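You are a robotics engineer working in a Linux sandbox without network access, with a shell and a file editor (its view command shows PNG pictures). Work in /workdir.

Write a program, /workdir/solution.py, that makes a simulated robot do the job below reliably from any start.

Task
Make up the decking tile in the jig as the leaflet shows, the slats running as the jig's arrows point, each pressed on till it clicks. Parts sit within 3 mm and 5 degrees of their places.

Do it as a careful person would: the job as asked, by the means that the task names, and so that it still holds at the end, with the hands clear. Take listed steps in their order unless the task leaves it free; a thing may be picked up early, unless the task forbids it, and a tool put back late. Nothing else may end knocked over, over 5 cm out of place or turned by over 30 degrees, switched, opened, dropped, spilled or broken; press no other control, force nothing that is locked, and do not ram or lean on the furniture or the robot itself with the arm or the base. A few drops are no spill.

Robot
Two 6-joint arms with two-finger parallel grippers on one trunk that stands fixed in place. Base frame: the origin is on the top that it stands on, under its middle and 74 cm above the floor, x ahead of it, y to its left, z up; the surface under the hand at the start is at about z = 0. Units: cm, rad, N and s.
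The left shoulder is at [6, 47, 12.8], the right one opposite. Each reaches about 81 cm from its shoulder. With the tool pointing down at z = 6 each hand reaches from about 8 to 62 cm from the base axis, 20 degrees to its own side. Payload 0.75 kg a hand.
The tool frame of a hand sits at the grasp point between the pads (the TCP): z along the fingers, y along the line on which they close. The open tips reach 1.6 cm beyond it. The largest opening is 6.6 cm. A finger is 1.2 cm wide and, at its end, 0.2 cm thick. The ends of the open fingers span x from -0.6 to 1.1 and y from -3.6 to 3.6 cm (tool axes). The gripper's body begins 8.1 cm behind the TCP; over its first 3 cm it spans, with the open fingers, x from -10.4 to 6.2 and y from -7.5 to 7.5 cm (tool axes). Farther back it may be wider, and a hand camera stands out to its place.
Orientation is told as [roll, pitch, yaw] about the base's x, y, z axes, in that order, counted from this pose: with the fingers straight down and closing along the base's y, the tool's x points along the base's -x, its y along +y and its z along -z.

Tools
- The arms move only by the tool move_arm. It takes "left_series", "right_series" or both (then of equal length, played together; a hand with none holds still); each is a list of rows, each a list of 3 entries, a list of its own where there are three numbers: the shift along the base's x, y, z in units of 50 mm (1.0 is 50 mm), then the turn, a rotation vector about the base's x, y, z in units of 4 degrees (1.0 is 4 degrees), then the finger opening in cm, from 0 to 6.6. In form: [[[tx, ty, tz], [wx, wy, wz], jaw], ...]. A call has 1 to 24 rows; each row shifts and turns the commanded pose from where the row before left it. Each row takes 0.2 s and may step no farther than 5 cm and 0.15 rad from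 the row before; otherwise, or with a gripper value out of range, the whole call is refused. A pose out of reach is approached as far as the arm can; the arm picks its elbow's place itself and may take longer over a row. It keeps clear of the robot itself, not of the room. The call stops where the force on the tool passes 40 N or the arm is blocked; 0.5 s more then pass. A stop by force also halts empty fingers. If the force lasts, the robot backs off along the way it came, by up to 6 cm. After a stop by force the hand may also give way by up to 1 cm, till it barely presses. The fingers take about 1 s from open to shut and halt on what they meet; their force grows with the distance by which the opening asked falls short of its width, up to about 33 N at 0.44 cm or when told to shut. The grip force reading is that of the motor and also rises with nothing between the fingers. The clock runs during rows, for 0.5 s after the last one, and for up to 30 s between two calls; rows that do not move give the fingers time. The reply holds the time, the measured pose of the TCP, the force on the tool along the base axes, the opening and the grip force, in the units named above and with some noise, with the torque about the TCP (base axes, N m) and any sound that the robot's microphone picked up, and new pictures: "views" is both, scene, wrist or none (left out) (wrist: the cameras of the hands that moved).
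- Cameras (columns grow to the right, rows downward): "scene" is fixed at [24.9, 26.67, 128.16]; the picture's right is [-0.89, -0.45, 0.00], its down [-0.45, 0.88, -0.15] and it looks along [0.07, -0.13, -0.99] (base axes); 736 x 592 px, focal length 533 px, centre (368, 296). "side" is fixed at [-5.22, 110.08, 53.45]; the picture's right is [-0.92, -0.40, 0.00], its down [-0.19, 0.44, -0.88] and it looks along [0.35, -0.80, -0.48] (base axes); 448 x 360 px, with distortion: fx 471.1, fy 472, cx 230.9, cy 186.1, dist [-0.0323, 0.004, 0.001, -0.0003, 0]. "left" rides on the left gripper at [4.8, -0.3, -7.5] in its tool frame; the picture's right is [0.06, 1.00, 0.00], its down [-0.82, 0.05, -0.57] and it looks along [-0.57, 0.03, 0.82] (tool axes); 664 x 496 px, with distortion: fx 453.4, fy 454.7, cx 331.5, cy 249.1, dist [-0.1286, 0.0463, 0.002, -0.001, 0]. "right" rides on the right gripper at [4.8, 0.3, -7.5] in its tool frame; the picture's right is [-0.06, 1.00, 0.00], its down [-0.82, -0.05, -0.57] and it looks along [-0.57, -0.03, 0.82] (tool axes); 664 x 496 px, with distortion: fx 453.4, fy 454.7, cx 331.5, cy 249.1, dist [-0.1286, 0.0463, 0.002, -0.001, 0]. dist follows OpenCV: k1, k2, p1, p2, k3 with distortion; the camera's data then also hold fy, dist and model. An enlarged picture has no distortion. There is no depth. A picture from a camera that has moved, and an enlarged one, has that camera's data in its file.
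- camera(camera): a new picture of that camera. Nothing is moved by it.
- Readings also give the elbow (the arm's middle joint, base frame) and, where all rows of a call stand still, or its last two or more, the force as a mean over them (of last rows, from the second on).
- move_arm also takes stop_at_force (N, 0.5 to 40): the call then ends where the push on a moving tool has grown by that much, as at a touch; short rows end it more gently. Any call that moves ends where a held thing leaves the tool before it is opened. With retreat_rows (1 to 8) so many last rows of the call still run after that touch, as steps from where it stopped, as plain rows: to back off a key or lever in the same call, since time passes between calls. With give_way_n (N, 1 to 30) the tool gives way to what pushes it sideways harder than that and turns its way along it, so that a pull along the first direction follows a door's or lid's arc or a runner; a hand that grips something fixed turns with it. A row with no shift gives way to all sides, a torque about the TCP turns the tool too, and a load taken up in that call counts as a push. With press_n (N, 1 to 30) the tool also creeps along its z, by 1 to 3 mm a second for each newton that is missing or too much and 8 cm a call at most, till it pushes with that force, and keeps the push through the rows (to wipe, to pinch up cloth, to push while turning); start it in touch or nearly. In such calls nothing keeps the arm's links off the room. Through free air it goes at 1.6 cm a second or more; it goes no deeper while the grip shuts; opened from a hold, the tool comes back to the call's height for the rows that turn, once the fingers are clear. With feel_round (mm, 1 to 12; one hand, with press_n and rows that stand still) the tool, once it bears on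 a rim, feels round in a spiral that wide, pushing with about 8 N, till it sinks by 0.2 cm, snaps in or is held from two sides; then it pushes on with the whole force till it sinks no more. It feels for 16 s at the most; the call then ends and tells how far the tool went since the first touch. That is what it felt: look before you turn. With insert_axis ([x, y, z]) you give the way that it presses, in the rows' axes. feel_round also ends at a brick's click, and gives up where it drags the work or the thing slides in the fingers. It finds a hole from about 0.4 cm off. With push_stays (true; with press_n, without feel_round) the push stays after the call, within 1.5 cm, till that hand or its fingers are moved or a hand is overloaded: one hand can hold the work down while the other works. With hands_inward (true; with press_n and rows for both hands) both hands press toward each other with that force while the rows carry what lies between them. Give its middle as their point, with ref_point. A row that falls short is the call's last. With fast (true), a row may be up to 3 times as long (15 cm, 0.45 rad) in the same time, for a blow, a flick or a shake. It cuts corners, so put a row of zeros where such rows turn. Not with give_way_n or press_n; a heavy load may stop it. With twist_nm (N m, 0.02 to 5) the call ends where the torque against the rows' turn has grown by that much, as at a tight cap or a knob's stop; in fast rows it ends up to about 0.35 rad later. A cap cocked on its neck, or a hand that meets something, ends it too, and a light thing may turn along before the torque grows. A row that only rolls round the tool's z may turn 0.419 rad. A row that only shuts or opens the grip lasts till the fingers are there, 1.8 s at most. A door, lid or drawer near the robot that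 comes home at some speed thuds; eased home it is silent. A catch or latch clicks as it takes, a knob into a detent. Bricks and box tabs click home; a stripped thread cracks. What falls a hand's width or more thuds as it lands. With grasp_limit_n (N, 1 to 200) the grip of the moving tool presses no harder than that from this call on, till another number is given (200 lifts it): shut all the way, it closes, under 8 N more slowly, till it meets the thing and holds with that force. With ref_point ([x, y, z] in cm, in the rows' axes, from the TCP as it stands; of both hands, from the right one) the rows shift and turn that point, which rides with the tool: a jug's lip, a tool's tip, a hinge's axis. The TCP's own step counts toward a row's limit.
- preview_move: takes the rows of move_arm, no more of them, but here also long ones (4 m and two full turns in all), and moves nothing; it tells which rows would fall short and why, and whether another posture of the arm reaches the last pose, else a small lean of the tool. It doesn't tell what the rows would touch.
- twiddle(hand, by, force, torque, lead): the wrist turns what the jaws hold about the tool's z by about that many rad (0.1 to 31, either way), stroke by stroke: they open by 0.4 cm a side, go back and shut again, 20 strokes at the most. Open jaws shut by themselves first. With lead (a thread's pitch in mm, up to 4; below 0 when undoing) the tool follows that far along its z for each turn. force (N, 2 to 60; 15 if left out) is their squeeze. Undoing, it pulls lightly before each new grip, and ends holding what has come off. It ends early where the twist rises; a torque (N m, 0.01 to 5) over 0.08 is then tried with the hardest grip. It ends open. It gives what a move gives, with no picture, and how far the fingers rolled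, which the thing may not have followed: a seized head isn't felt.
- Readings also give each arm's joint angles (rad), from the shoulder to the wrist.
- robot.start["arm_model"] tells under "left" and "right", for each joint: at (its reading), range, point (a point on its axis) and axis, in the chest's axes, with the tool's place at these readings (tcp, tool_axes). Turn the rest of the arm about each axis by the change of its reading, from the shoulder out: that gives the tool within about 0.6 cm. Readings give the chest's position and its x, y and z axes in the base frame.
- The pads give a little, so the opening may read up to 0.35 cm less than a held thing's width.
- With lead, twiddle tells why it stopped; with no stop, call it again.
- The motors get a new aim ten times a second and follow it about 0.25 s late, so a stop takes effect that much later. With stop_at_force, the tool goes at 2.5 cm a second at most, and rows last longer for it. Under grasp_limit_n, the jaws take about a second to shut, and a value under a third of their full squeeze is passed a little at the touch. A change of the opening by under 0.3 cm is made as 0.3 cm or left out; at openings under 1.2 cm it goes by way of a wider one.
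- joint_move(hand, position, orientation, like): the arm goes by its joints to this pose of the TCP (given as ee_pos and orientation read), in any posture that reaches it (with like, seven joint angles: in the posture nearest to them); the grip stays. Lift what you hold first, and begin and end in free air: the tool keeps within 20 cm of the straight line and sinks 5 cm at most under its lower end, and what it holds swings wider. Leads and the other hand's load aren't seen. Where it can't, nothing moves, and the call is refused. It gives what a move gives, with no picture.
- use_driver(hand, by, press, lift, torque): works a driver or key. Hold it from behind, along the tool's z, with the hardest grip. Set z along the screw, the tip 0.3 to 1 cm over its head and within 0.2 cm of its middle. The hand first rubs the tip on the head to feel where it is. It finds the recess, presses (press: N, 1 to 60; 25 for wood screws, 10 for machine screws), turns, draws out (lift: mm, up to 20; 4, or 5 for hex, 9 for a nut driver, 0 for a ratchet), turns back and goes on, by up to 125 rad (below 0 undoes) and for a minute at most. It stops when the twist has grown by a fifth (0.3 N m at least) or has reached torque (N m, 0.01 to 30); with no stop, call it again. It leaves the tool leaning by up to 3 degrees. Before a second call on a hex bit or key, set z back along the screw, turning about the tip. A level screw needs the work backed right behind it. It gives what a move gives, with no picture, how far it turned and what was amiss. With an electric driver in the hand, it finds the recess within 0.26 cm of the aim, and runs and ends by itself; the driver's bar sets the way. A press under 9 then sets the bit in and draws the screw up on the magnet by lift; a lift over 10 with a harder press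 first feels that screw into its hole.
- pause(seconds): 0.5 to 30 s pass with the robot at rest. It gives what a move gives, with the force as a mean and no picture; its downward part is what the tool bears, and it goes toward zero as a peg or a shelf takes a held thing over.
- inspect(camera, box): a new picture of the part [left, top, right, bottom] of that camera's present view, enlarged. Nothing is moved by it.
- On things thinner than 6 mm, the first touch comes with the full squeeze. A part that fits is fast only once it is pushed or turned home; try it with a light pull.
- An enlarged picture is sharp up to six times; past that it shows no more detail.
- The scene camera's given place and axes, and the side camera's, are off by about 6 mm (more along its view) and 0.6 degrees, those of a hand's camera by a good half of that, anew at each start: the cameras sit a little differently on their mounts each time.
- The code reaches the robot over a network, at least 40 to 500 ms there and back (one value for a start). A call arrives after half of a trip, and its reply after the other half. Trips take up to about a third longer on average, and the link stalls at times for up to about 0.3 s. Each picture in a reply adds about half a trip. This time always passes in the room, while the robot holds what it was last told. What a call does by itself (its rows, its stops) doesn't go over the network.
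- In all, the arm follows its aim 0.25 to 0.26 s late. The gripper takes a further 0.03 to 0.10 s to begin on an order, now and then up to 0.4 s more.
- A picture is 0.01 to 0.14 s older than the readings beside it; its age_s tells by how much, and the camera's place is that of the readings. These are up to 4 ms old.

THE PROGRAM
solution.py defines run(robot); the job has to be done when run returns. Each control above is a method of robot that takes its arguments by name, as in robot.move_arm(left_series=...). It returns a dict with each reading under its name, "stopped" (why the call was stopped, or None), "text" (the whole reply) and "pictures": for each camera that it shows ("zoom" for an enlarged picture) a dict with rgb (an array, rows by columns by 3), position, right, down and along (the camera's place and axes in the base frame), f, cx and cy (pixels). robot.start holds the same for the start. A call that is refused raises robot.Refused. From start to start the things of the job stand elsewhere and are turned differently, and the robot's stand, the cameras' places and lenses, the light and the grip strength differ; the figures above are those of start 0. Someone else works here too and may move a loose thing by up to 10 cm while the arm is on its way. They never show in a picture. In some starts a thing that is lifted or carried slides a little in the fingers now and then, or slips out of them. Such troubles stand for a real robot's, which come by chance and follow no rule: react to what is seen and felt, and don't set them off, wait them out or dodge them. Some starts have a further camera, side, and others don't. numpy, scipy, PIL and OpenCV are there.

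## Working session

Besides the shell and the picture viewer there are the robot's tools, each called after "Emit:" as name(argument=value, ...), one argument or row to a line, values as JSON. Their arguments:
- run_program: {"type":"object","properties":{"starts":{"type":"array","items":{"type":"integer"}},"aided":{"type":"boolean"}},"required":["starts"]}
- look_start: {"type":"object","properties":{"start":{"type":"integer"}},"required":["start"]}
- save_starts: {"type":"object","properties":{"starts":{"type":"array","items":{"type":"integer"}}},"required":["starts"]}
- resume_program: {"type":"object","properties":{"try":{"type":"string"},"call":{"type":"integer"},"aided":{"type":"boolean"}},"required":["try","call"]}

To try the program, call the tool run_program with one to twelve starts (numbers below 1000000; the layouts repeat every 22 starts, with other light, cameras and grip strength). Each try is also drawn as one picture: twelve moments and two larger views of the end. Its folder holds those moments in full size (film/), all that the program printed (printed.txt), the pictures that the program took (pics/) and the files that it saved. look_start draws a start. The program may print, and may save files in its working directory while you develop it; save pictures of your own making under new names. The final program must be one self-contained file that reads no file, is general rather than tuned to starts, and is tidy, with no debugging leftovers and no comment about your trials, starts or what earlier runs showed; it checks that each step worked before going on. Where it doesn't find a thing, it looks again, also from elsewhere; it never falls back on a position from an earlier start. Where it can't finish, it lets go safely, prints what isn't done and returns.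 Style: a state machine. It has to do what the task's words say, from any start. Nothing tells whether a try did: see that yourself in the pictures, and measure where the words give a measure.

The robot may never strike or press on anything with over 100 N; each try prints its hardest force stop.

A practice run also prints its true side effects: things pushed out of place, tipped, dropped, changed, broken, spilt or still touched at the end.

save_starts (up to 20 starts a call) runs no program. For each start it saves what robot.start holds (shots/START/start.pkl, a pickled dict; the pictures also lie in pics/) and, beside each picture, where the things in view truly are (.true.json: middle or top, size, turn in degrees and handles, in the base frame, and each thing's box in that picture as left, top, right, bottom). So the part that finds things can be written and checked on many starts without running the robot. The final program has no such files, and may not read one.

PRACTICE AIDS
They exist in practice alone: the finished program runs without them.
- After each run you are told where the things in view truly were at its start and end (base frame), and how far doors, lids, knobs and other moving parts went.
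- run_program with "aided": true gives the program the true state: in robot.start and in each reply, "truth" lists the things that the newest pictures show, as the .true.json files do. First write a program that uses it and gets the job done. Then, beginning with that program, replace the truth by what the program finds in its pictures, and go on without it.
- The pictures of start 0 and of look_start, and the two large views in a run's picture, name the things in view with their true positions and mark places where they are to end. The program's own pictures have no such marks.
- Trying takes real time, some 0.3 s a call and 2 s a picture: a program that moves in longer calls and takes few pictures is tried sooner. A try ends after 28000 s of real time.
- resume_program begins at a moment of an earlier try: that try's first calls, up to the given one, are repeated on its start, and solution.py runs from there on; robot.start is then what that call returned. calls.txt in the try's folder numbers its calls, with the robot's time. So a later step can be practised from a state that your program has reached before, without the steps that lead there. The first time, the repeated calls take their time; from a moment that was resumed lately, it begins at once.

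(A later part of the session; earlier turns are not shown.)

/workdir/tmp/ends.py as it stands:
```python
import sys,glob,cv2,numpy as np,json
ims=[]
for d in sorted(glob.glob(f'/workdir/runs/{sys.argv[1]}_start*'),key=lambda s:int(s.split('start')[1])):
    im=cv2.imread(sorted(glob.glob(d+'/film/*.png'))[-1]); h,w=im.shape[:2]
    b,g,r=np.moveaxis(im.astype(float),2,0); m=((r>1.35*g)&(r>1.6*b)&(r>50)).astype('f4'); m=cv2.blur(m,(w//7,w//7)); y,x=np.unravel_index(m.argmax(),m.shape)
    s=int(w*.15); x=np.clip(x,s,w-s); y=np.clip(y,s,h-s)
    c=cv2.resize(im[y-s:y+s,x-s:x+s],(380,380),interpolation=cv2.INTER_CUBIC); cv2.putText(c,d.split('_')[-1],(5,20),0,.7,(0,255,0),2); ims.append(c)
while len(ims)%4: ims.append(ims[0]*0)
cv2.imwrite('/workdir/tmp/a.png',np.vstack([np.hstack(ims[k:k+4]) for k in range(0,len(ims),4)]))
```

View /workdir/tmp/a.png

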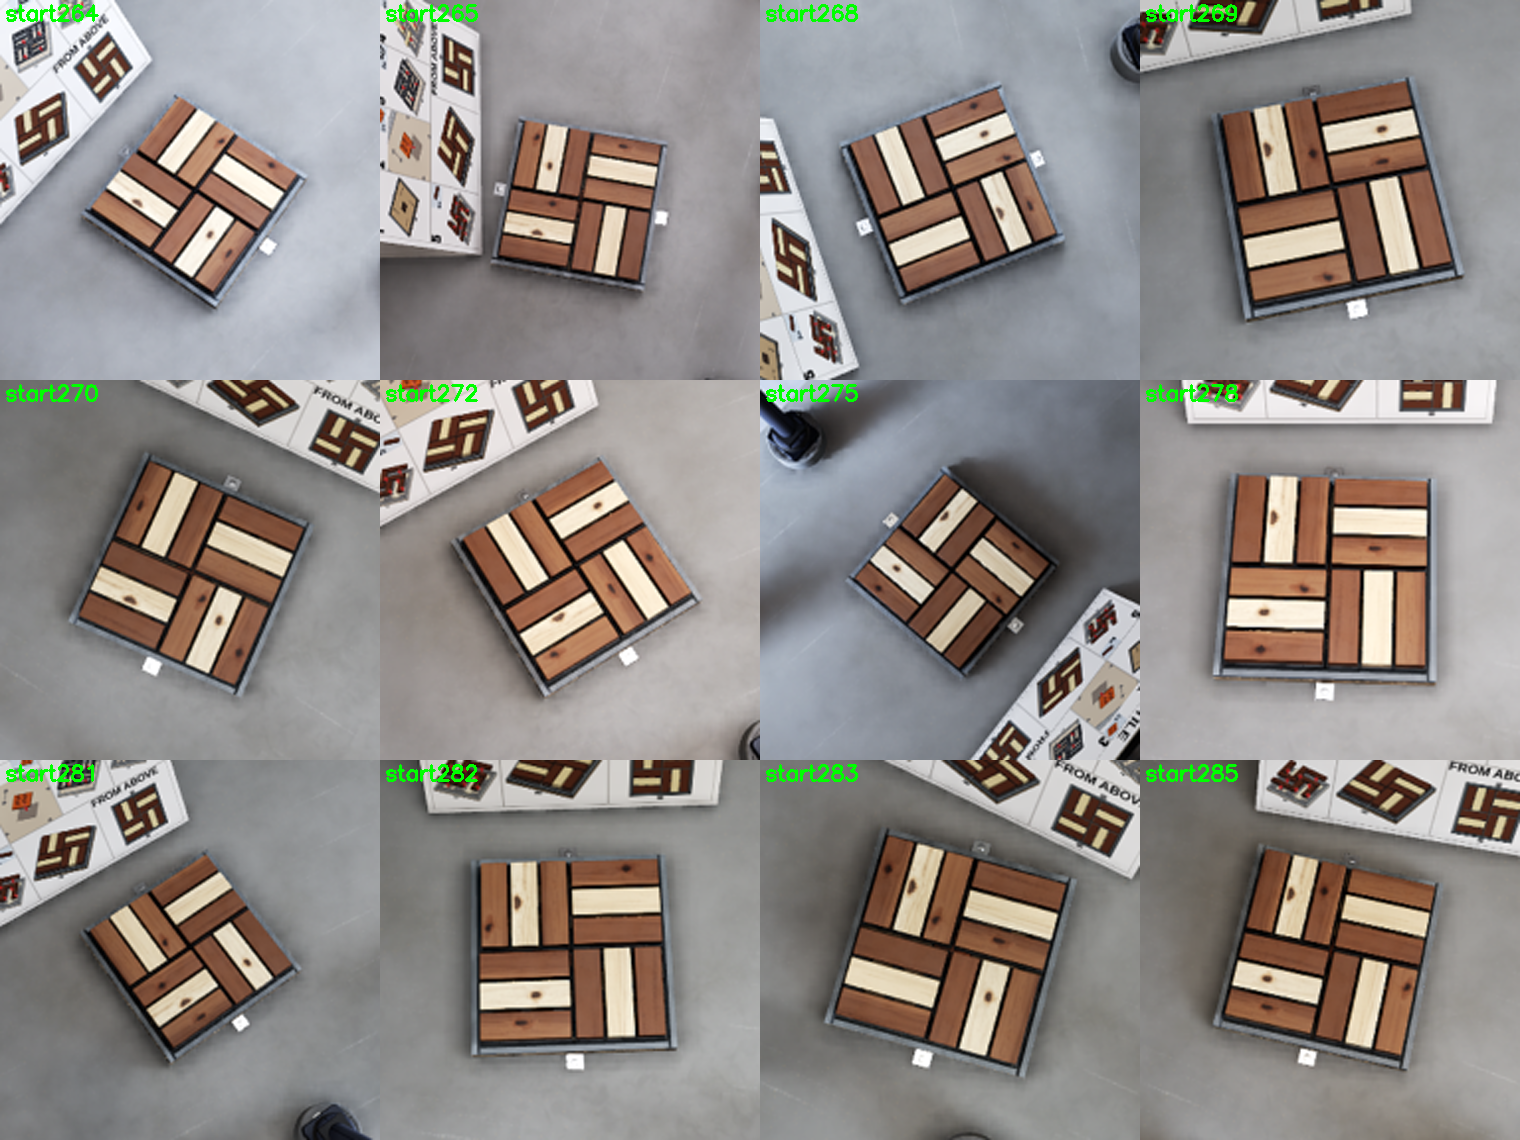

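Emit:
run_program(
  starts=[266,267,271,273,274,276,277,279,280,284],
)

```text
start 266: the program ran to its end; ended at 1323 s after 544 calls; force stops 0; side effects: none; picture: runs/058_start266/film.png
truly, at the start (base frame, cm): corner joiner middle [54.7, 29.7, 0.9], turned 150.0 degrees; tile mat middle [25.2, 43.9, 1.1], turned -38.0 degrees; tile mat middle [20.7, 21.3, 1.1], turned -62.0 degrees; tile mat middle [41.4, 22.2, 1.1], turned -101.0 degrees; tile mat middle [46.1, 44.8, 1.1], turned 13.0 degrees; dark slat middle [11.4, -13.0, 0.9], turned -26.0 degrees; pale slat middle [29.7, -39.5, 0.9], turned -89.0 degrees; dark slat middle [37.1, -41.8, 0.9], turned -90.0 degrees; dark slat middle [69.0, -30.7, 0.9], turned 177.0 degrees; pale slat middle [52.3, -20.8, 0.9], turned 86.0 degrees; dark slat middle [18.9, -35.0, 0.9], turned -120.0 degrees; dark slat middle [27.6, -21.8, 0.9], turned -84.0 degrees; pale slat middle [43.6, -26.3, 0.9], turned -68.0 degrees; dark slat middle [40.1, -54.5, 0.9], turned -4.0 degrees; dark slat middle [52.6, -37.2, 0.9], turned -5.0 degrees; pale slat middle [34.9, -22.5, 0.9], turned -80.0 degrees
truly, at the end (base frame, cm): corner joiner middle [37.5, 0.0, 1.8], turned -180.0 degrees; tile mat middle [43.9, 6.3, 2.5], turned 180.0 degrees; tile mat middle [43.9, -6.3, 2.5], turned 90.0 degrees; tile mat middle [31.2, -6.3, 2.5], turned 180.0 degrees; tile mat middle [31.2, 6.1, 2.5], turned 90.0 degrees; dark slat middle [43.9, 10.4, 3.8], turned 180.0 degrees; pale slat middle [43.9, 6.3, 3.8], turned 0.0 degrees; dark slat middle [39.8, -6.3, 3.8], turned -90.0 degrees; dark slat middle [43.9, 2.2, 3.8], turned 180.0 degrees; pale slat middle [31.2, 6.1, 3.8], turned 90.0 degrees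; dark slat middle [27.1, 6.1, 3.8], turned 90.0 degrees; dark slat middle [35.3, 6.1, 3.8], turned -90.0 degrees; pale slat middle [43.9, -6.3, 3.8], turned 90.0 degrees; dark slat middle [31.2, -10.4, 3.8], turned 0.0 degrees; dark slat middle [31.2, -2.2, 3.8], turned 0.0 degrees; pale slat middle [31.2, -6.3, 3.8], turned 0.0 degrees
The tile is made up, and every slat has clicked.
On the way: a mat slipped out of the fingers (1 x), a dark slat slipped out of the fingers (1 x), a dark slat did not go into its place (1 x).

start 267: the program ran to its end; ended at 1257 s after 544 calls; force stops 0; side effects: none; picture: runs/058_start267/film.png
truly, at the start (base frame, cm): corner joiner middle [51.3, 35.8, 0.9], turned -40.0 degrees; tile mat middle [23.2, 50.5, 1.1], turned -167.0 degrees; tile mat middle [15.4, 27.4, 1.1], turned 91.0 degrees; tile mat middle [30.3, 32.7, 1.1], turned -89.0 degrees; tile mat middle [50.0, 57.4, 1.1], turned -81.0 degrees; dark slat middle [18.5, 5.8, 0.9], turned 104.0 degrees; pale slat middle [22.6, -21.4, 0.9], turned -85.0 degrees; dark slat middle [8.1, -14.3, 0.9], turned 89.0 degrees; dark slat middle [67.1, -18.6, 0.9], turned 44.0 degrees; pale slat middle [31.8, -29.9, 0.9], turned -101.0 degrees; dark slat middle [9.2, -30.5, 0.9], turned 83.0 degrees; dark slat middle [29.8, -14.3, 0.9], turned -95.0 degrees; pale slat middle [44.1, -15.1, 0.9], turned -89.0 degrees; dark slat middle [70.1, -31.4, 0.9], turned -38.0 degrees; dark slat middle [46.3, -36.7, 0.9], turned 114.0 degrees; pale slat middle [38.4, -15.2, 0.9], turned -88.0 degrees
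truly, at the end (base frame, cm): corner joiner middle [37.5, 10.0, 1.8], turned 0.0 degrees; tile mat middle [43.8, 3.7, 2.5], turned -90.0 degrees; tile mat middle [31.2, 3.7, 2.5], turned 180.0 degrees; tile mat middle [43.9, 16.3, 2.5], turned 0.0 degrees; tile mat middle [31.2, 16.3, 2.5], turned -90.0 degrees; dark slat middle [27.1, 16.3, 3.8], turned 90.0 degrees; pale slat middle [43.9, 16.3, 3.8], turned 0.0 degrees; dark slat middle [43.9, 20.4, 3.8], turned 0.0 degrees; dark slat middle [47.9, 3.7, 3.8], turned 90.0 degrees; pale slat middle [43.8, 3.7, 3.8], turned -90.0 degrees; dark slat middle [43.9, 12.2, 3.8], turned -180.0 degrees; dark slat middle [39.7, 3.7, 3.8], turned -90.0 degrees; pale slat middle [31.2, 16.3, 3.8], turned -90.0 degrees; dark slat middle [35.3, 16.3, 3.8], turned 90.0 degrees; dark slat middle [31.1, -0.4, 3.8], turned 180.0 degrees; pale slat middle [31.2, 3.7, 3.8], turned 0.0 degrees
The tile is made up, and every slat has clicked.

start 271: the program ran to its end; ended at 1144 s after 512 calls; force stops 0; side effects: none; picture: runs/058_start271/film.png
truly, at the start (base frame, cm): corner joiner middle [61.2, 33.6, 0.9], turned 109.0 degrees; tile mat middle [26.4, 51.4, 1.1], turned -86.0 degrees; tile mat middle [15.3, 25.9, 1.1], turned -157.0 degrees; tile mat middle [36.5, 34.7, 1.1], turned -101.0 degrees; tile mat middle [50.0, 54.3, 1.1], turned 53.0 degrees; dark slat middle [20.0, -17.3, 0.9], turned 12.0 degrees; pale slat middle [29.5, -33.0, 0.9], turned -80.0 degrees; dark slat middle [36.2, -31.4, 0.9], turned -90.0 degrees; dark slat middle [54.6, -16.3, 0.9], turned -86.0 degrees; pale slat middle [48.9, -13.5, 0.9], turned -90.0 degrees; dark slat middle [14.2, -30.1, 0.9], turned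 -26.0 degrees; dark slat middle [13.2, 0.1, 0.9], turned -9.0 degrees; pale slat middle [41.8, -11.0, 0.9], turned -89.0 degrees; dark slat middle [42.2, -26.6, 0.9], turned -87.0 degrees; dark slat middle [66.8, -27.7, 0.9], turned 155.0 degrees; pale slat middle [35.5, -11.5, 0.9], turned 81.0 degrees
truly, at the end (base frame, cm): corner joiner middle [37.5, 10.0, 1.8], turned 91.0 degrees; tile mat middle [31.1, 16.3, 2.5], turned -90.0 degrees; tile mat middle [31.2, 3.7, 2.5], turned 180.0 degrees; tile mat middle [43.9, 3.9, 2.5], turned 90.0 degrees; tile mat middle [43.9, 16.3, 2.5], turned 0.0 degrees; dark slat middle [39.8, 3.9, 3.8], turned -90.0 degrees; pale slat middle [31.1, 16.3, 3.8], turned -90.0 degrees; dark slat middle [31.2, -0.4, 3.8], turned 0.0 degrees; dark slat middle [43.9, 20.4, 3.8], turned 180.0 degrees; pale slat middle [43.9, 3.9, 3.8], turned -90.0 degrees; dark slat middle [27.0, 16.3, 3.8], turned -90.0 degrees; dark slat middle [31.2, 7.8, 3.8], turned 0.0 degrees; pale slat middle [31.2, 3.7, 3.8], turned 0.0 degrees; dark slat middle [43.8, 12.2, 3.8], turned 0.0 degrees; dark slat middle [48.0, 3.9, 3.8], turned -90.0 degrees; pale slat middle [43.9, 16.3, 3.8], turned 180.0 degrees
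The tile is made up, and every slat has clicked.

start 273: the program ran to its end; ended at 1357 s after 580 calls; force stops 0; side effects: none; picture: runs/058_start273/film.png
truly, at the start (base frame, cm): corner joiner middle [60.6, 37.2, 0.9], turned 53.0 degrees; tile mat middle [27.2, 51.8, 1.1], turned -160.0 degrees; tile mat middle [14.8, 28.2, 1.1], turned 15.0 degrees; tile mat middle [45.3, 33.3, 1.1], turned -99.0 degrees; tile mat middle [50.6, 51.8, 1.1], turned -138.0 degrees; dark slat middle [13.2, -2.1, 0.9], turned 129.0 degrees; pale slat middle [27.7, -33.7, 0.9], turned -97.0 degrees; dark slat middle [35.9, -31.0, 0.9], turned 87.0 degrees; dark slat middle [54.9, -15.6, 0.9], turned -88.0 degrees; pale slat middle [49.3, -14.1, 0.9], turned -93.0 degrees; dark slat middle [10.7, -26.3, 0.9], turned -176.0 degrees; dark slat middle [24.9, -16.7, 0.9], turned -117.0 degrees; pale slat middle [41.9, -10.1, 0.9], turned -81.0 degrees; dark slat middle [42.6, -29.4, 0.9], turned -99.0 degrees; dark slat middle [70.5, -24.8, 0.9], turned -143.0 degrees; pale slat middle [34.4, -12.0, 0.9], turned -82.0 degrees
truly, at the end (base frame, cm): corner joiner middle [37.5, 10.0, 1.8], turned 91.0 degrees; tile mat middle [31.2, 16.1, 2.5], turned -90.0 degrees; tile mat middle [43.9, 3.8, 2.5], turned -90.0 degrees; tile mat middle [31.2, 3.6, 2.5], turned 180.0 degrees; tile mat middle [43.9, 16.3, 2.5], turned 180.0 degrees; dark slat middle [43.9, 12.2, 3.8], turned 0.0 degrees; pale slat middle [43.9, 16.3, 3.8], turned 180.0 degrees; dark slat middle [31.2, -0.5, 3.8], turned 180.0 degrees; dark slat middle [39.8, 3.8, 3.8], turned -90.0 degrees; pale slat middle [43.9, 3.8, 3.8], turned 90.0 degrees; dark slat middle [43.9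, 20.4, 3.8], turned 180.0 degrees; dark slat middle [35.3, 16.1, 3.8], turned -90.0 degrees; pale slat middle [31.2, 16.1, 3.8], turned -90.0 degrees; dark slat middle [27.1, 16.1, 3.8], turned -89.0 degrees; dark slat middle [48.0, 3.8, 3.8], turned -90.0 degrees; pale slat middle [31.2, 3.6, 3.8], turned 0.0 degrees
The tile is made up, and every slat has clicked.
On the way: a joiner did not go into its place (1 x), a mat slipped out of the fingers (1 x), a dark slat slipped out of the fingers (1 x).

start 274: the program ran to its end; ended at 1291 s after 554 calls; force stops 0; side effects: none; picture: runs/058_start274/film.png
truly, at the start (base frame, cm): corner joiner middle [61.3, 35.1, 0.9], turned -80.0 degrees; tile mat middle [23.9, 46.5, 1.1], turned -98.0 degrees; tile mat middle [12.6, 27.6, 1.1], turned -152.0 degrees; tile mat middle [42.2, 34.6, 1.1], turned -101.0 degrees; tile mat middle [42.7, 55.6, 1.1], turned 166.0 degrees; dark slat middle [14.6, 9.7, 0.9], turned 127.0 degrees; pale slat middle [29.8, -32.8, 0.9], turned -87.0 degrees; dark slat middle [36.4, -29.3, 0.9], turned -90.0 degrees; dark slat middle [54.9, -13.6, 0.9], turned -94.0 degrees; pale slat middle [48.3, -10.9, 0.9], turned -85.0 degrees; dark slat middle [8.8, -26.7, 0.9], turned -57.0 degrees; dark slat middle [24.9, -15.8, 0.9], turned -34.0 degrees; pale slat middle [42.0, -11.0, 0.9], turned -86.0 degrees; dark slat middle [42.7, -24.7, 0.9], turned -86.0 degrees; dark slat middle [60.6, -27.9, 0.9], turned 179.0 degrees; pale slat middle [34.9, -13.2, 0.9], turned -85.0 degrees
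truly, at the end (base frame, cm): corner joiner middle [37.5, 10.0, 1.8], turned -91.0 degrees; tile mat middle [31.1, 3.7, 2.5], turned 180.0 degrees; tile mat middle [43.8, 3.6, 2.5], turned 90.0 degrees; tile mat middle [31.2, 16.3, 2.5], turned -90.0 degrees; tile mat middle [43.9, 16.3, 2.5], turned 180.0 degrees; dark slat middle [27.1, 16.3, 3.8], turned 90.0 degrees; pale slat middle [43.9, 16.3, 3.8], turned 0.0 degrees; dark slat middle [35.3, 16.4, 3.8], turned -90.0 degrees; dark slat middle [43.9, 12.2, 3.8], turned 0.0 degrees; pale slat middle [31.2, 16.3, 3.8], turned -90.0 degrees; dark slat middle [47.9, 3.6, 3.8], turned -90.0 degrees; dark slat middle [31.1, -0.4, 3.8], turned 0.0 degrees; pale slat middle [43.8, 3.6, 3.8], turned -90.0 degrees; dark slat middle [31.1, 7.8, 3.8], turned 0.0 degrees; dark slat middle [43.9, 20.4, 3.8], turned 0.0 degrees; pale slat middle [31.1, 3.7, 3.8], turned 0.0 degrees
The tile is made up, and every slat has clicked.

start 276: the program ran to its end; ended at 1250 s after 527 calls; force stops 0; side effects: none; picture: runs/058_start276/film.png
truly, at the start (base frame, cm): corner joiner middle [58.1, 39.0, 0.9], turned -81.0 degrees; tile mat middle [23.7, 56.6, 1.1], turned 174.0 degrees; tile mat middle [10.2, 23.1, 1.1], turned 55.0 degrees; tile mat middle [30.4, 33.0, 1.1], turned -68.0 degrees; tile mat middle [50.7, 53.1, 1.1], turned -154.0 degrees; dark slat middle [19.9, -9.4, 0.9], turned 126.0 degrees; pale slat middle [29.7, -31.2, 0.9], turned -91.0 degrees; dark slat middle [36.3, -24.1, 0.9], turned -86.0 degrees; dark slat middle [52.3, -11.4, 0.9], turned -90.0 degrees; pale slat middle [63.5, -22.1, 0.9], turned 35.0 degrees; dark slat middle [20.2, -27.6, 0.9], turned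 -100.0 degrees; dark slat middle [31.5, -10.3, 0.9], turned 119.0 degrees; pale slat middle [43.7, -14.2, 0.9], turned -105.0 degrees; dark slat middle [43.4, -29.3, 0.9], turned -89.0 degrees; dark slat middle [47.8, -44.2, 0.9], turned -152.0 degrees; pale slat middle [6.9, -22.1, 0.9], turned -57.0 degrees
truly, at the end (base frame, cm): corner joiner middle [37.5, 10.0, 1.8], turned -91.0 degrees; tile mat middle [31.2, 3.7, 2.5], turned 180.0 degrees; tile mat middle [43.7, 3.6, 2.5], turned -90.0 degrees; tile mat middle [31.2, 16.3, 2.5], turned -90.0 degrees; tile mat middle [43.9, 16.3, 2.5], turned 180.0 degrees; dark slat middle [43.9, 20.4, 3.8], turned 180.0 degrees; pale slat middle [43.9, 16.3, 3.8], turned 0.0 degrees; dark slat middle [31.2, 7.8, 3.8], turned 0.0 degrees; dark slat middle [47.8, 3.6, 3.8], turned -90.0 degrees; pale slat middle [43.7, 3.6, 3.8], turned 90.0 degrees; dark slat middle [31.1, -0.4, 3.8], turned 180.0 degrees; dark slat middle [39.6, 3.7, 3.8], turned 90.0 degrees; pale slat middle [31.2, 3.7, 3.8], turned 0.0 degrees; dark slat middle [43.9, 12.2, 3.8], turned 0.0 degrees; dark slat middle [27.1, 16.3, 3.8], turned 90.0 degrees; pale slat middle [31.2, 16.3, 3.8], turned -90.0 degrees
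The tile is made up, and every slat has clicked.

start 277: the program ran to its end; ended at 1188 s after 545 calls; force stops 0; side effects: none; picture: runs/058_start277/film.png
truly, at the start (base frame, cm): corner joiner middle [56.0, 36.5, 0.9], turned 30.0 degrees; tile mat middle [24.2, 58.8, 1.1], turned 129.0 degrees; tile mat middle [22.5, 30.1, 1.1], turned 105.0 degrees; tile mat middle [42.8, 33.0, 1.1], turned -178.0 degrees; tile mat middle [57.4, 52.1, 1.1], turned 85.0 degrees; dark slat middle [13.7, -12.5, 0.9], turned 161.0 degrees; pale slat middle [29.0, -35.3, 0.9], turned 105.0 degrees; dark slat middle [36.5, -29.6, 0.9], turned -83.0 degrees; dark slat middle [55.5, -13.5, 0.9], turned -92.0 degrees; pale slat middle [63.3, -24.7, 0.9], turned 72.0 degrees; dark slat middle [13.1, -27.0, 0.9], turned 95.0 degrees; dark slat middle [30.8, -13.4, 0.9], turned -95.0 degrees; pale slat middle [41.2, -12.2, 0.9], turned -31.0 degrees; dark slat middle [42.5, -28.1, 0.9], turned 89.0 degrees; dark slat middle [54.5, -28.8, 0.9], turned -90.0 degrees; pale slat middle [14.2, 6.4, 0.9], turned -58.0 degrees
truly, at the end (base frame, cm): corner joiner middle [37.5, 10.0, 1.8], turned 0.0 degrees; tile mat middle [31.2, 3.7, 2.5], turned 180.0 degrees; tile mat middle [43.8, 3.8, 2.5], turned 90.0 degrees; tile mat middle [43.9, 16.3, 2.5], turned 180.0 degrees; tile mat middle [31.2, 16.1, 2.5], turned 90.0 degrees; dark slat middle [43.9, 20.4, 3.8], turned 180.0 degrees; pale slat middle [43.9, 16.3, 3.8], turned -180.0 degrees; dark slat middle [35.3, 16.1, 3.8], turned -90.0 degrees; dark slat middle [47.9, 3.8, 3.8], turned -90.0 degrees; pale slat middle [43.8, 3.8, 3.8], turned 90.0 degrees; dark slat middle [31.2, 7.8, 3.8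], turned 0.0 degrees; dark slat middle [27.1, 16.1, 3.8], turned -90.0 degrees; pale slat middle [31.2, 3.7, 3.8], turned 0.0 degrees; dark slat middle [43.9, 12.2, 3.8], turned 180.0 degrees; dark slat middle [39.7, 3.8, 3.8], turned -90.0 degrees; pale slat middle [31.2, 16.1, 3.8], turned -90.0 degrees
The tile is made up, and every slat has clicked.
On the way: a pale slat slipped out of the fingers (1 x), a dark slat slipped out of the fingers (1 x), a dark slat did not go into its place (1 x).

start 279: the program ran to its end; ended at 1190 s after 531 calls; force stops 0; side effects: none; picture: runs/058_start279/film.png
truly, at the start (base frame, cm): corner joiner middle [63.5, 41.4, 0.9], turned 37.0 degrees; tile mat middle [28.0, 51.4, 1.1], turned -167.0 degrees; tile mat middle [15.4, 27.6, 1.1], turned 14.0 degrees; tile mat middle [36.4, 31.8, 1.1], turned 20.0 degrees; tile mat middle [48.5, 55.4, 1.1], turned -4.0 degrees; dark slat middle [23.6, -10.3, 0.9], turned 80.0 degrees; pale slat middle [28.3, -33.6, 0.9], turned -90.0 degrees; dark slat middle [35.8, -27.1, 0.9], turned -91.0 degrees; dark slat middle [50.4, -10.6, 0.9], turned -79.0 degrees; pale slat middle [42.0, -14.6, 0.9], turned 84.0 degrees; dark slat middle [16.8, -30.7, 0.9], turned -169.0 degrees; dark slat middle [4.0, -10.0, 0.9], turned 166.0 degrees; pale slat middle [64.5, -29.1, 0.9], turned 82.0 degrees; dark slat middle [42.4, -28.9, 0.9], turned -94.0 degrees; dark slat middle [57.4, -25.6, 0.9], turned -86.0 degrees; pale slat middle [35.0, -10.8, 0.9], turned -87.0 degrees
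truly, at the end (base frame, cm): corner joiner middle [37.5, 10.0, 1.8], turned 0.0 degrees; tile mat middle [31.1, 16.3, 2.5], turned -90.0 degrees; tile mat middle [43.9, 3.9, 2.5], turned -90.0 degrees; tile mat middle [31.2, 3.7, 2.5], turned 0.0 degrees; tile mat middle [43.9, 16.3, 2.5], turned 0.0 degrees; dark slat middle [31.2, -0.4, 3.8], turned 0.0 degrees; pale slat middle [31.1, 16.3, 3.8], turned -90.0 degrees; dark slat middle [27.0, 16.3, 3.8], turned -90.0 degrees; dark slat middle [43.9, 20.4, 3.8], turned 0.0 degrees; pale slat middle [31.2, 3.7, 3.8], turned 180.0 degrees; dark slat middle [39.8, 3.9, 3.8], turned 90.0 degrees; dark slat middle [48.0, 3.9, 3.8], turned 90.0 degrees; pale slat middle [43.9, 16.3, 3.8], turned -180.0 degrees; dark slat middle [35.2, 16.3, 3.8], turned -90.0 degrees; dark slat middle [43.8, 12.2, 3.8], turned 0.0 degrees; pale slat middle [43.9, 3.9, 3.8], turned -90.0 degrees
The tile is made up, and every slat has clicked.

start 280: the program ran to its end; ended at 1256 s after 453 calls; force stops 0; side effects: none; picture: runs/058_start280/film.png
truly, at the start (base frame, cm): corner joiner middle [56.5, 32.4, 0.9], turned -51.0 degrees; tile mat middle [27.8, 43.7, 1.1], turned -4.0 degrees; tile mat middle [13.2, 21.2, 1.1], turned -13.0 degrees; tile mat middle [37.2, 27.1, 1.1], turned -62.0 degrees; tile mat middle [47.3, 46.1, 1.1], turned -174.0 degrees; dark slat middle [12.6, -13.0, 0.9], turned 86.0 degrees; pale slat middle [26.7, -39.4, 0.9], turned -107.0 degrees; dark slat middle [35.8, -38.8, 0.9], turned -89.0 degrees; dark slat middle [60.0, -37.3, 0.9], turned 160.0 degrees; pale slat middle [52.8, -24.7, 0.9], turned 55.0 degrees; dark slat middle [24.3, -26.7, 0.9], turned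 31.0 degrees; dark slat middle [18.0, 5.2, 0.9], turned 78.0 degrees; pale slat middle [41.6, -24.8, 0.9], turned -86.0 degrees; dark slat middle [42.3, -38.7, 0.9], turned -92.0 degrees; dark slat middle [59.0, -47.8, 0.9], turned -16.0 degrees; pale slat middle [35.2, -21.1, 0.9], turned -83.0 degrees
truly, at the end (base frame, cm): corner joiner middle [37.5, 0.0, 1.8], turned -90.0 degrees; tile mat middle [43.9, 6.3, 2.5], turned 180.0 degrees; tile mat middle [43.8, -6.4, 2.5], turned 90.0 degrees; tile mat middle [31.2, -6.1, 2.5], turned 180.0 degrees; tile mat middle [31.2, 6.3, 2.5], turned -90.0 degrees; dark slat middle [43.9, 10.4, 3.8], turned 0.0 degrees; pale slat middle [43.9, 6.3, 3.8], turned 0.0 degrees; dark slat middle [39.7, -6.3, 3.8], turned -90.0 degrees; dark slat middle [35.3, 6.3, 3.8], turned -90.0 degrees; pale slat middle [31.2, -6.1, 3.8], turned 0.0 degrees; dark slat middle [47.9, -6.4, 3.8], turned -90.0 degrees; dark slat middle [27.1, 6.3, 3.8], turned 90.0 degrees; pale slat middle [31.2, 6.3, 3.8], turned 90.0 degrees; dark slat middle [31.2, -10.2, 3.8], turned 180.0 degrees; dark slat middle [43.9, 2.2, 3.8], turned 0.0 degrees; pale slat middle [43.8, -6.4, 3.8], turned 90.0 degrees
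The tile is made up, and every slat has clicked.

start 284: the program ran to its end; ended at 1435 s after 591 calls; force stops 0; side effects: none; picture: runs/058_start284/film.png
truly, at the start (base frame, cm): corner joiner middle [54.6, 23.0, 0.9], turned -78.0 degrees; tile mat middle [24.4, 54.4, 1.1], turned 103.0 degrees; tile mat middle [12.9, 27.2, 1.1], turned -15.0 degrees; tile mat middle [44.0, 34.4, 1.1], turned -96.0 degrees; tile mat middle [52.5, 55.3, 1.1], turned -129.0 degrees; dark slat middle [12.7, -12.5, 0.9], turned -86.0 degrees; pale slat middle [23.4, -25.6, 0.9], turned -121.0 degrees; dark slat middle [42.1, -41.0, 0.9], turned -62.0 degrees; dark slat middle [55.7, -5.8, 0.9], turned -82.0 degrees; pale slat middle [48.9, -13.5, 0.9], turned -90.0 degrees; dark slat middle [26.4, -41.7, 0.9], turned 21.0 degrees; dark slat middle [15.3, 11.1, 0.9], turned -88.0 degrees; pale slat middle [42.0, -13.0, 0.9], turned -96.0 degrees; dark slat middle [36.0, -27.2, 0.9], turned 21.0 degrees; dark slat middle [54.2, -34.6, 0.9], turned -97.0 degrees; pale slat middle [33.0, -15.0, 0.9], turned -93.0 degrees
truly, at the end (base frame, cm): corner joiner middle [37.5, 10.0, 1.8], turned -90.0 degrees; tile mat middle [31.2, 3.7, 2.5], turned 180.0 degrees; tile mat middle [43.8, 3.7, 2.5], turned -90.0 degrees; tile mat middle [31.2, 16.3, 2.5], turned -90.0 degrees; tile mat middle [43.9, 16.3, 2.5], turned 180.0 degrees; dark slat middle [43.9, 20.4, 3.8], turned 0.0 degrees; pale slat middle [43.9, 16.3, 3.8], turned 0.0 degrees; dark slat middle [31.2, -0.4, 3.8], turned 0.0 degrees; dark slat middle [43.9, 12.2, 3.8], turned 0.0 degrees; pale slat middle [43.8, 3.7, 3.8], turned -90.0 degrees; dark slat middle [31.2, 7.8,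 3.8], turned 0.0 degrees; dark slat middle [27.1, 16.3, 3.8], turned -90.0 degrees; pale slat middle [31.2, 3.7, 3.8], turned 180.0 degrees; dark slat middle [35.3, 16.4, 3.8], turned 90.0 degrees; dark slat middle [39.7, 3.7, 3.8], turned 90.0 degrees; pale slat middle [31.2, 16.3, 3.8], turned -90.0 degrees
The tile is made up, and every slat has clicked.
On the way: a joiner did not go into its place (1 x), a pale slat slipped out of the fingers (1 x), a dark slat slipped out of the fingers (2 x).
```

```bash
cd /workdir; python tmp/ends.py 058; cmp solution.py tmp/solution_057.py && cmp solution.py runs/058_start284/solution.py && echo same; cat runs/05[78]_*/printed.txt | grep -o "slipped out of the fingers ([0-9]*" | grep -o "[0-9]*$" | paste -sd+ | python -c "print(eval(input()))"; grep -l slipped runs/05[78]_*/printed.txt | wc -l; cat runs/05[78]_*/printed.txt | grep -o "did not go into its place ([0-9]*" | grep -o "[0-9]*$" | paste -sd+ | python -c "print(eval(input()))"; grep -c "come loose" runs/05[78]_*/printed.txt | grep -v ":0"; grep -n "open(\|truth\|pickle\|imwrite\|start [0-9]\|trial run\|TODO\|debug" solution.py; grep -n "print(" solution.py; awk 'length>120' solution.py | wc -l
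```

```text
same
19
8
6
1483:    def reopen(self, slat):
2075:        self.world.reopen(self.world.suspects()[0])
2104:            print(f'Not done, since {self.trouble}. Still to be fitted: {listed(missing)}.')
2106:            print(f'Not done: of the slats, {self.world.loosened()} came loose and did not click on again.')
2108:            print('The tile is made up, and every slat has clicked.')
2112:            print(f'On the way: {listed(self.mishaps)}.')
0
```

View /workdir/tmp/a.png

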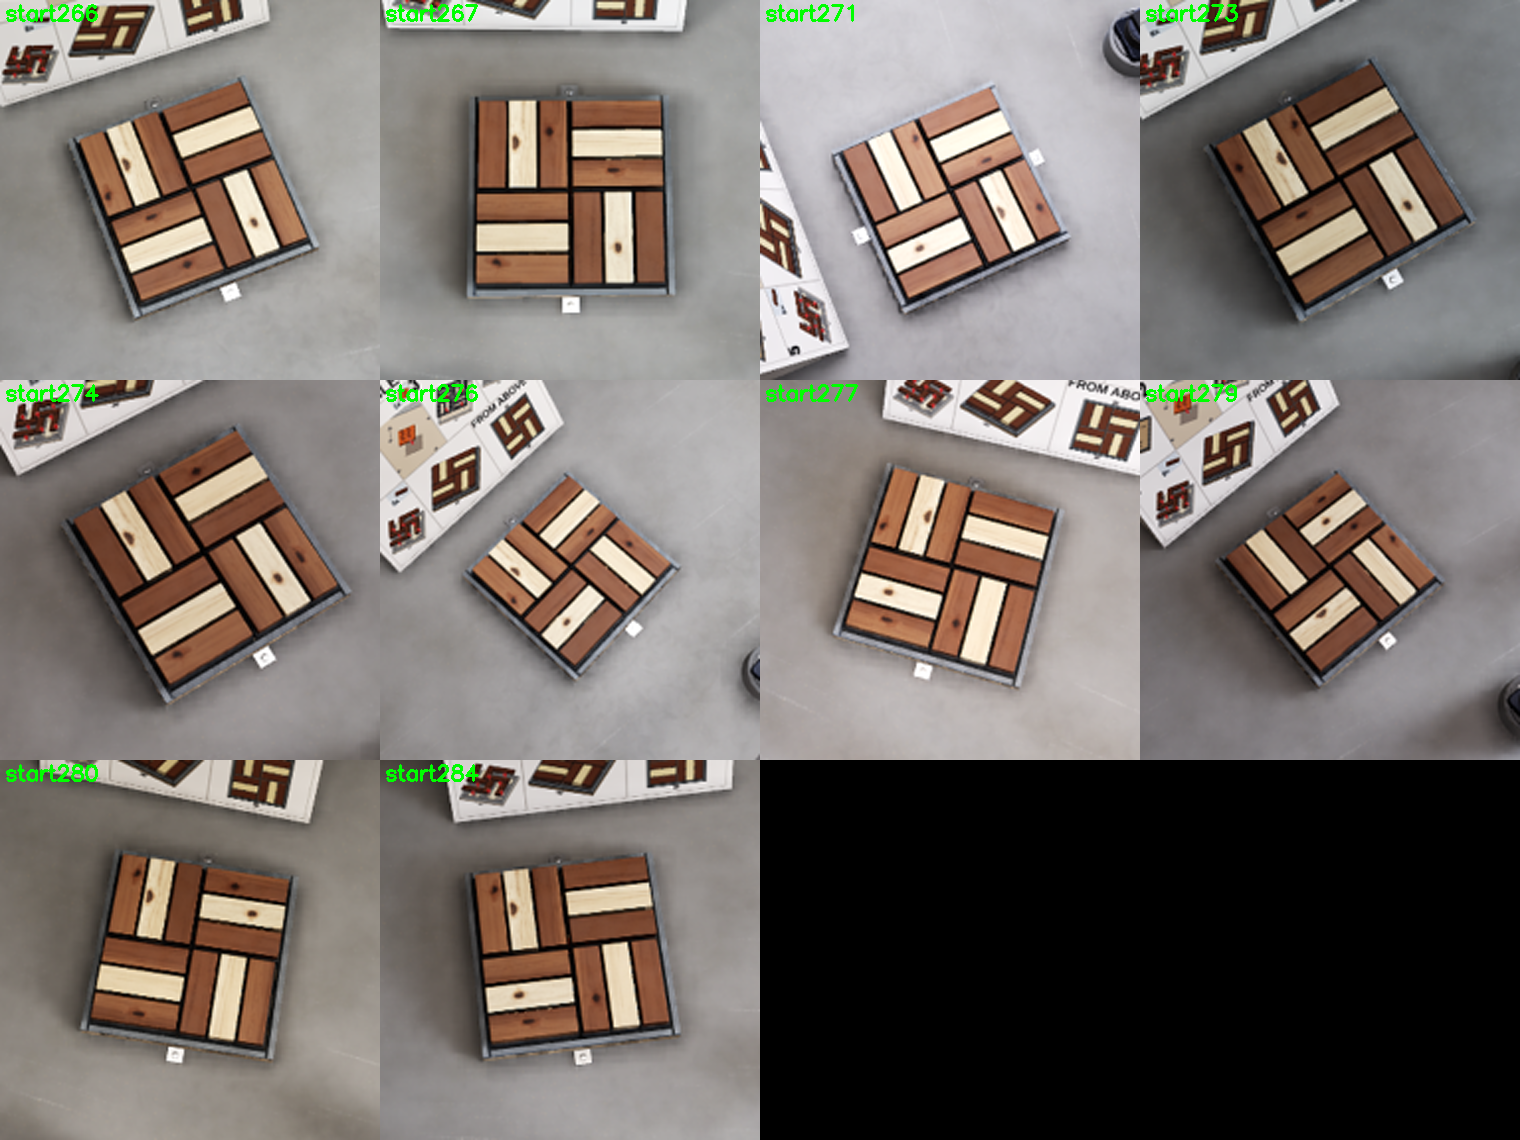

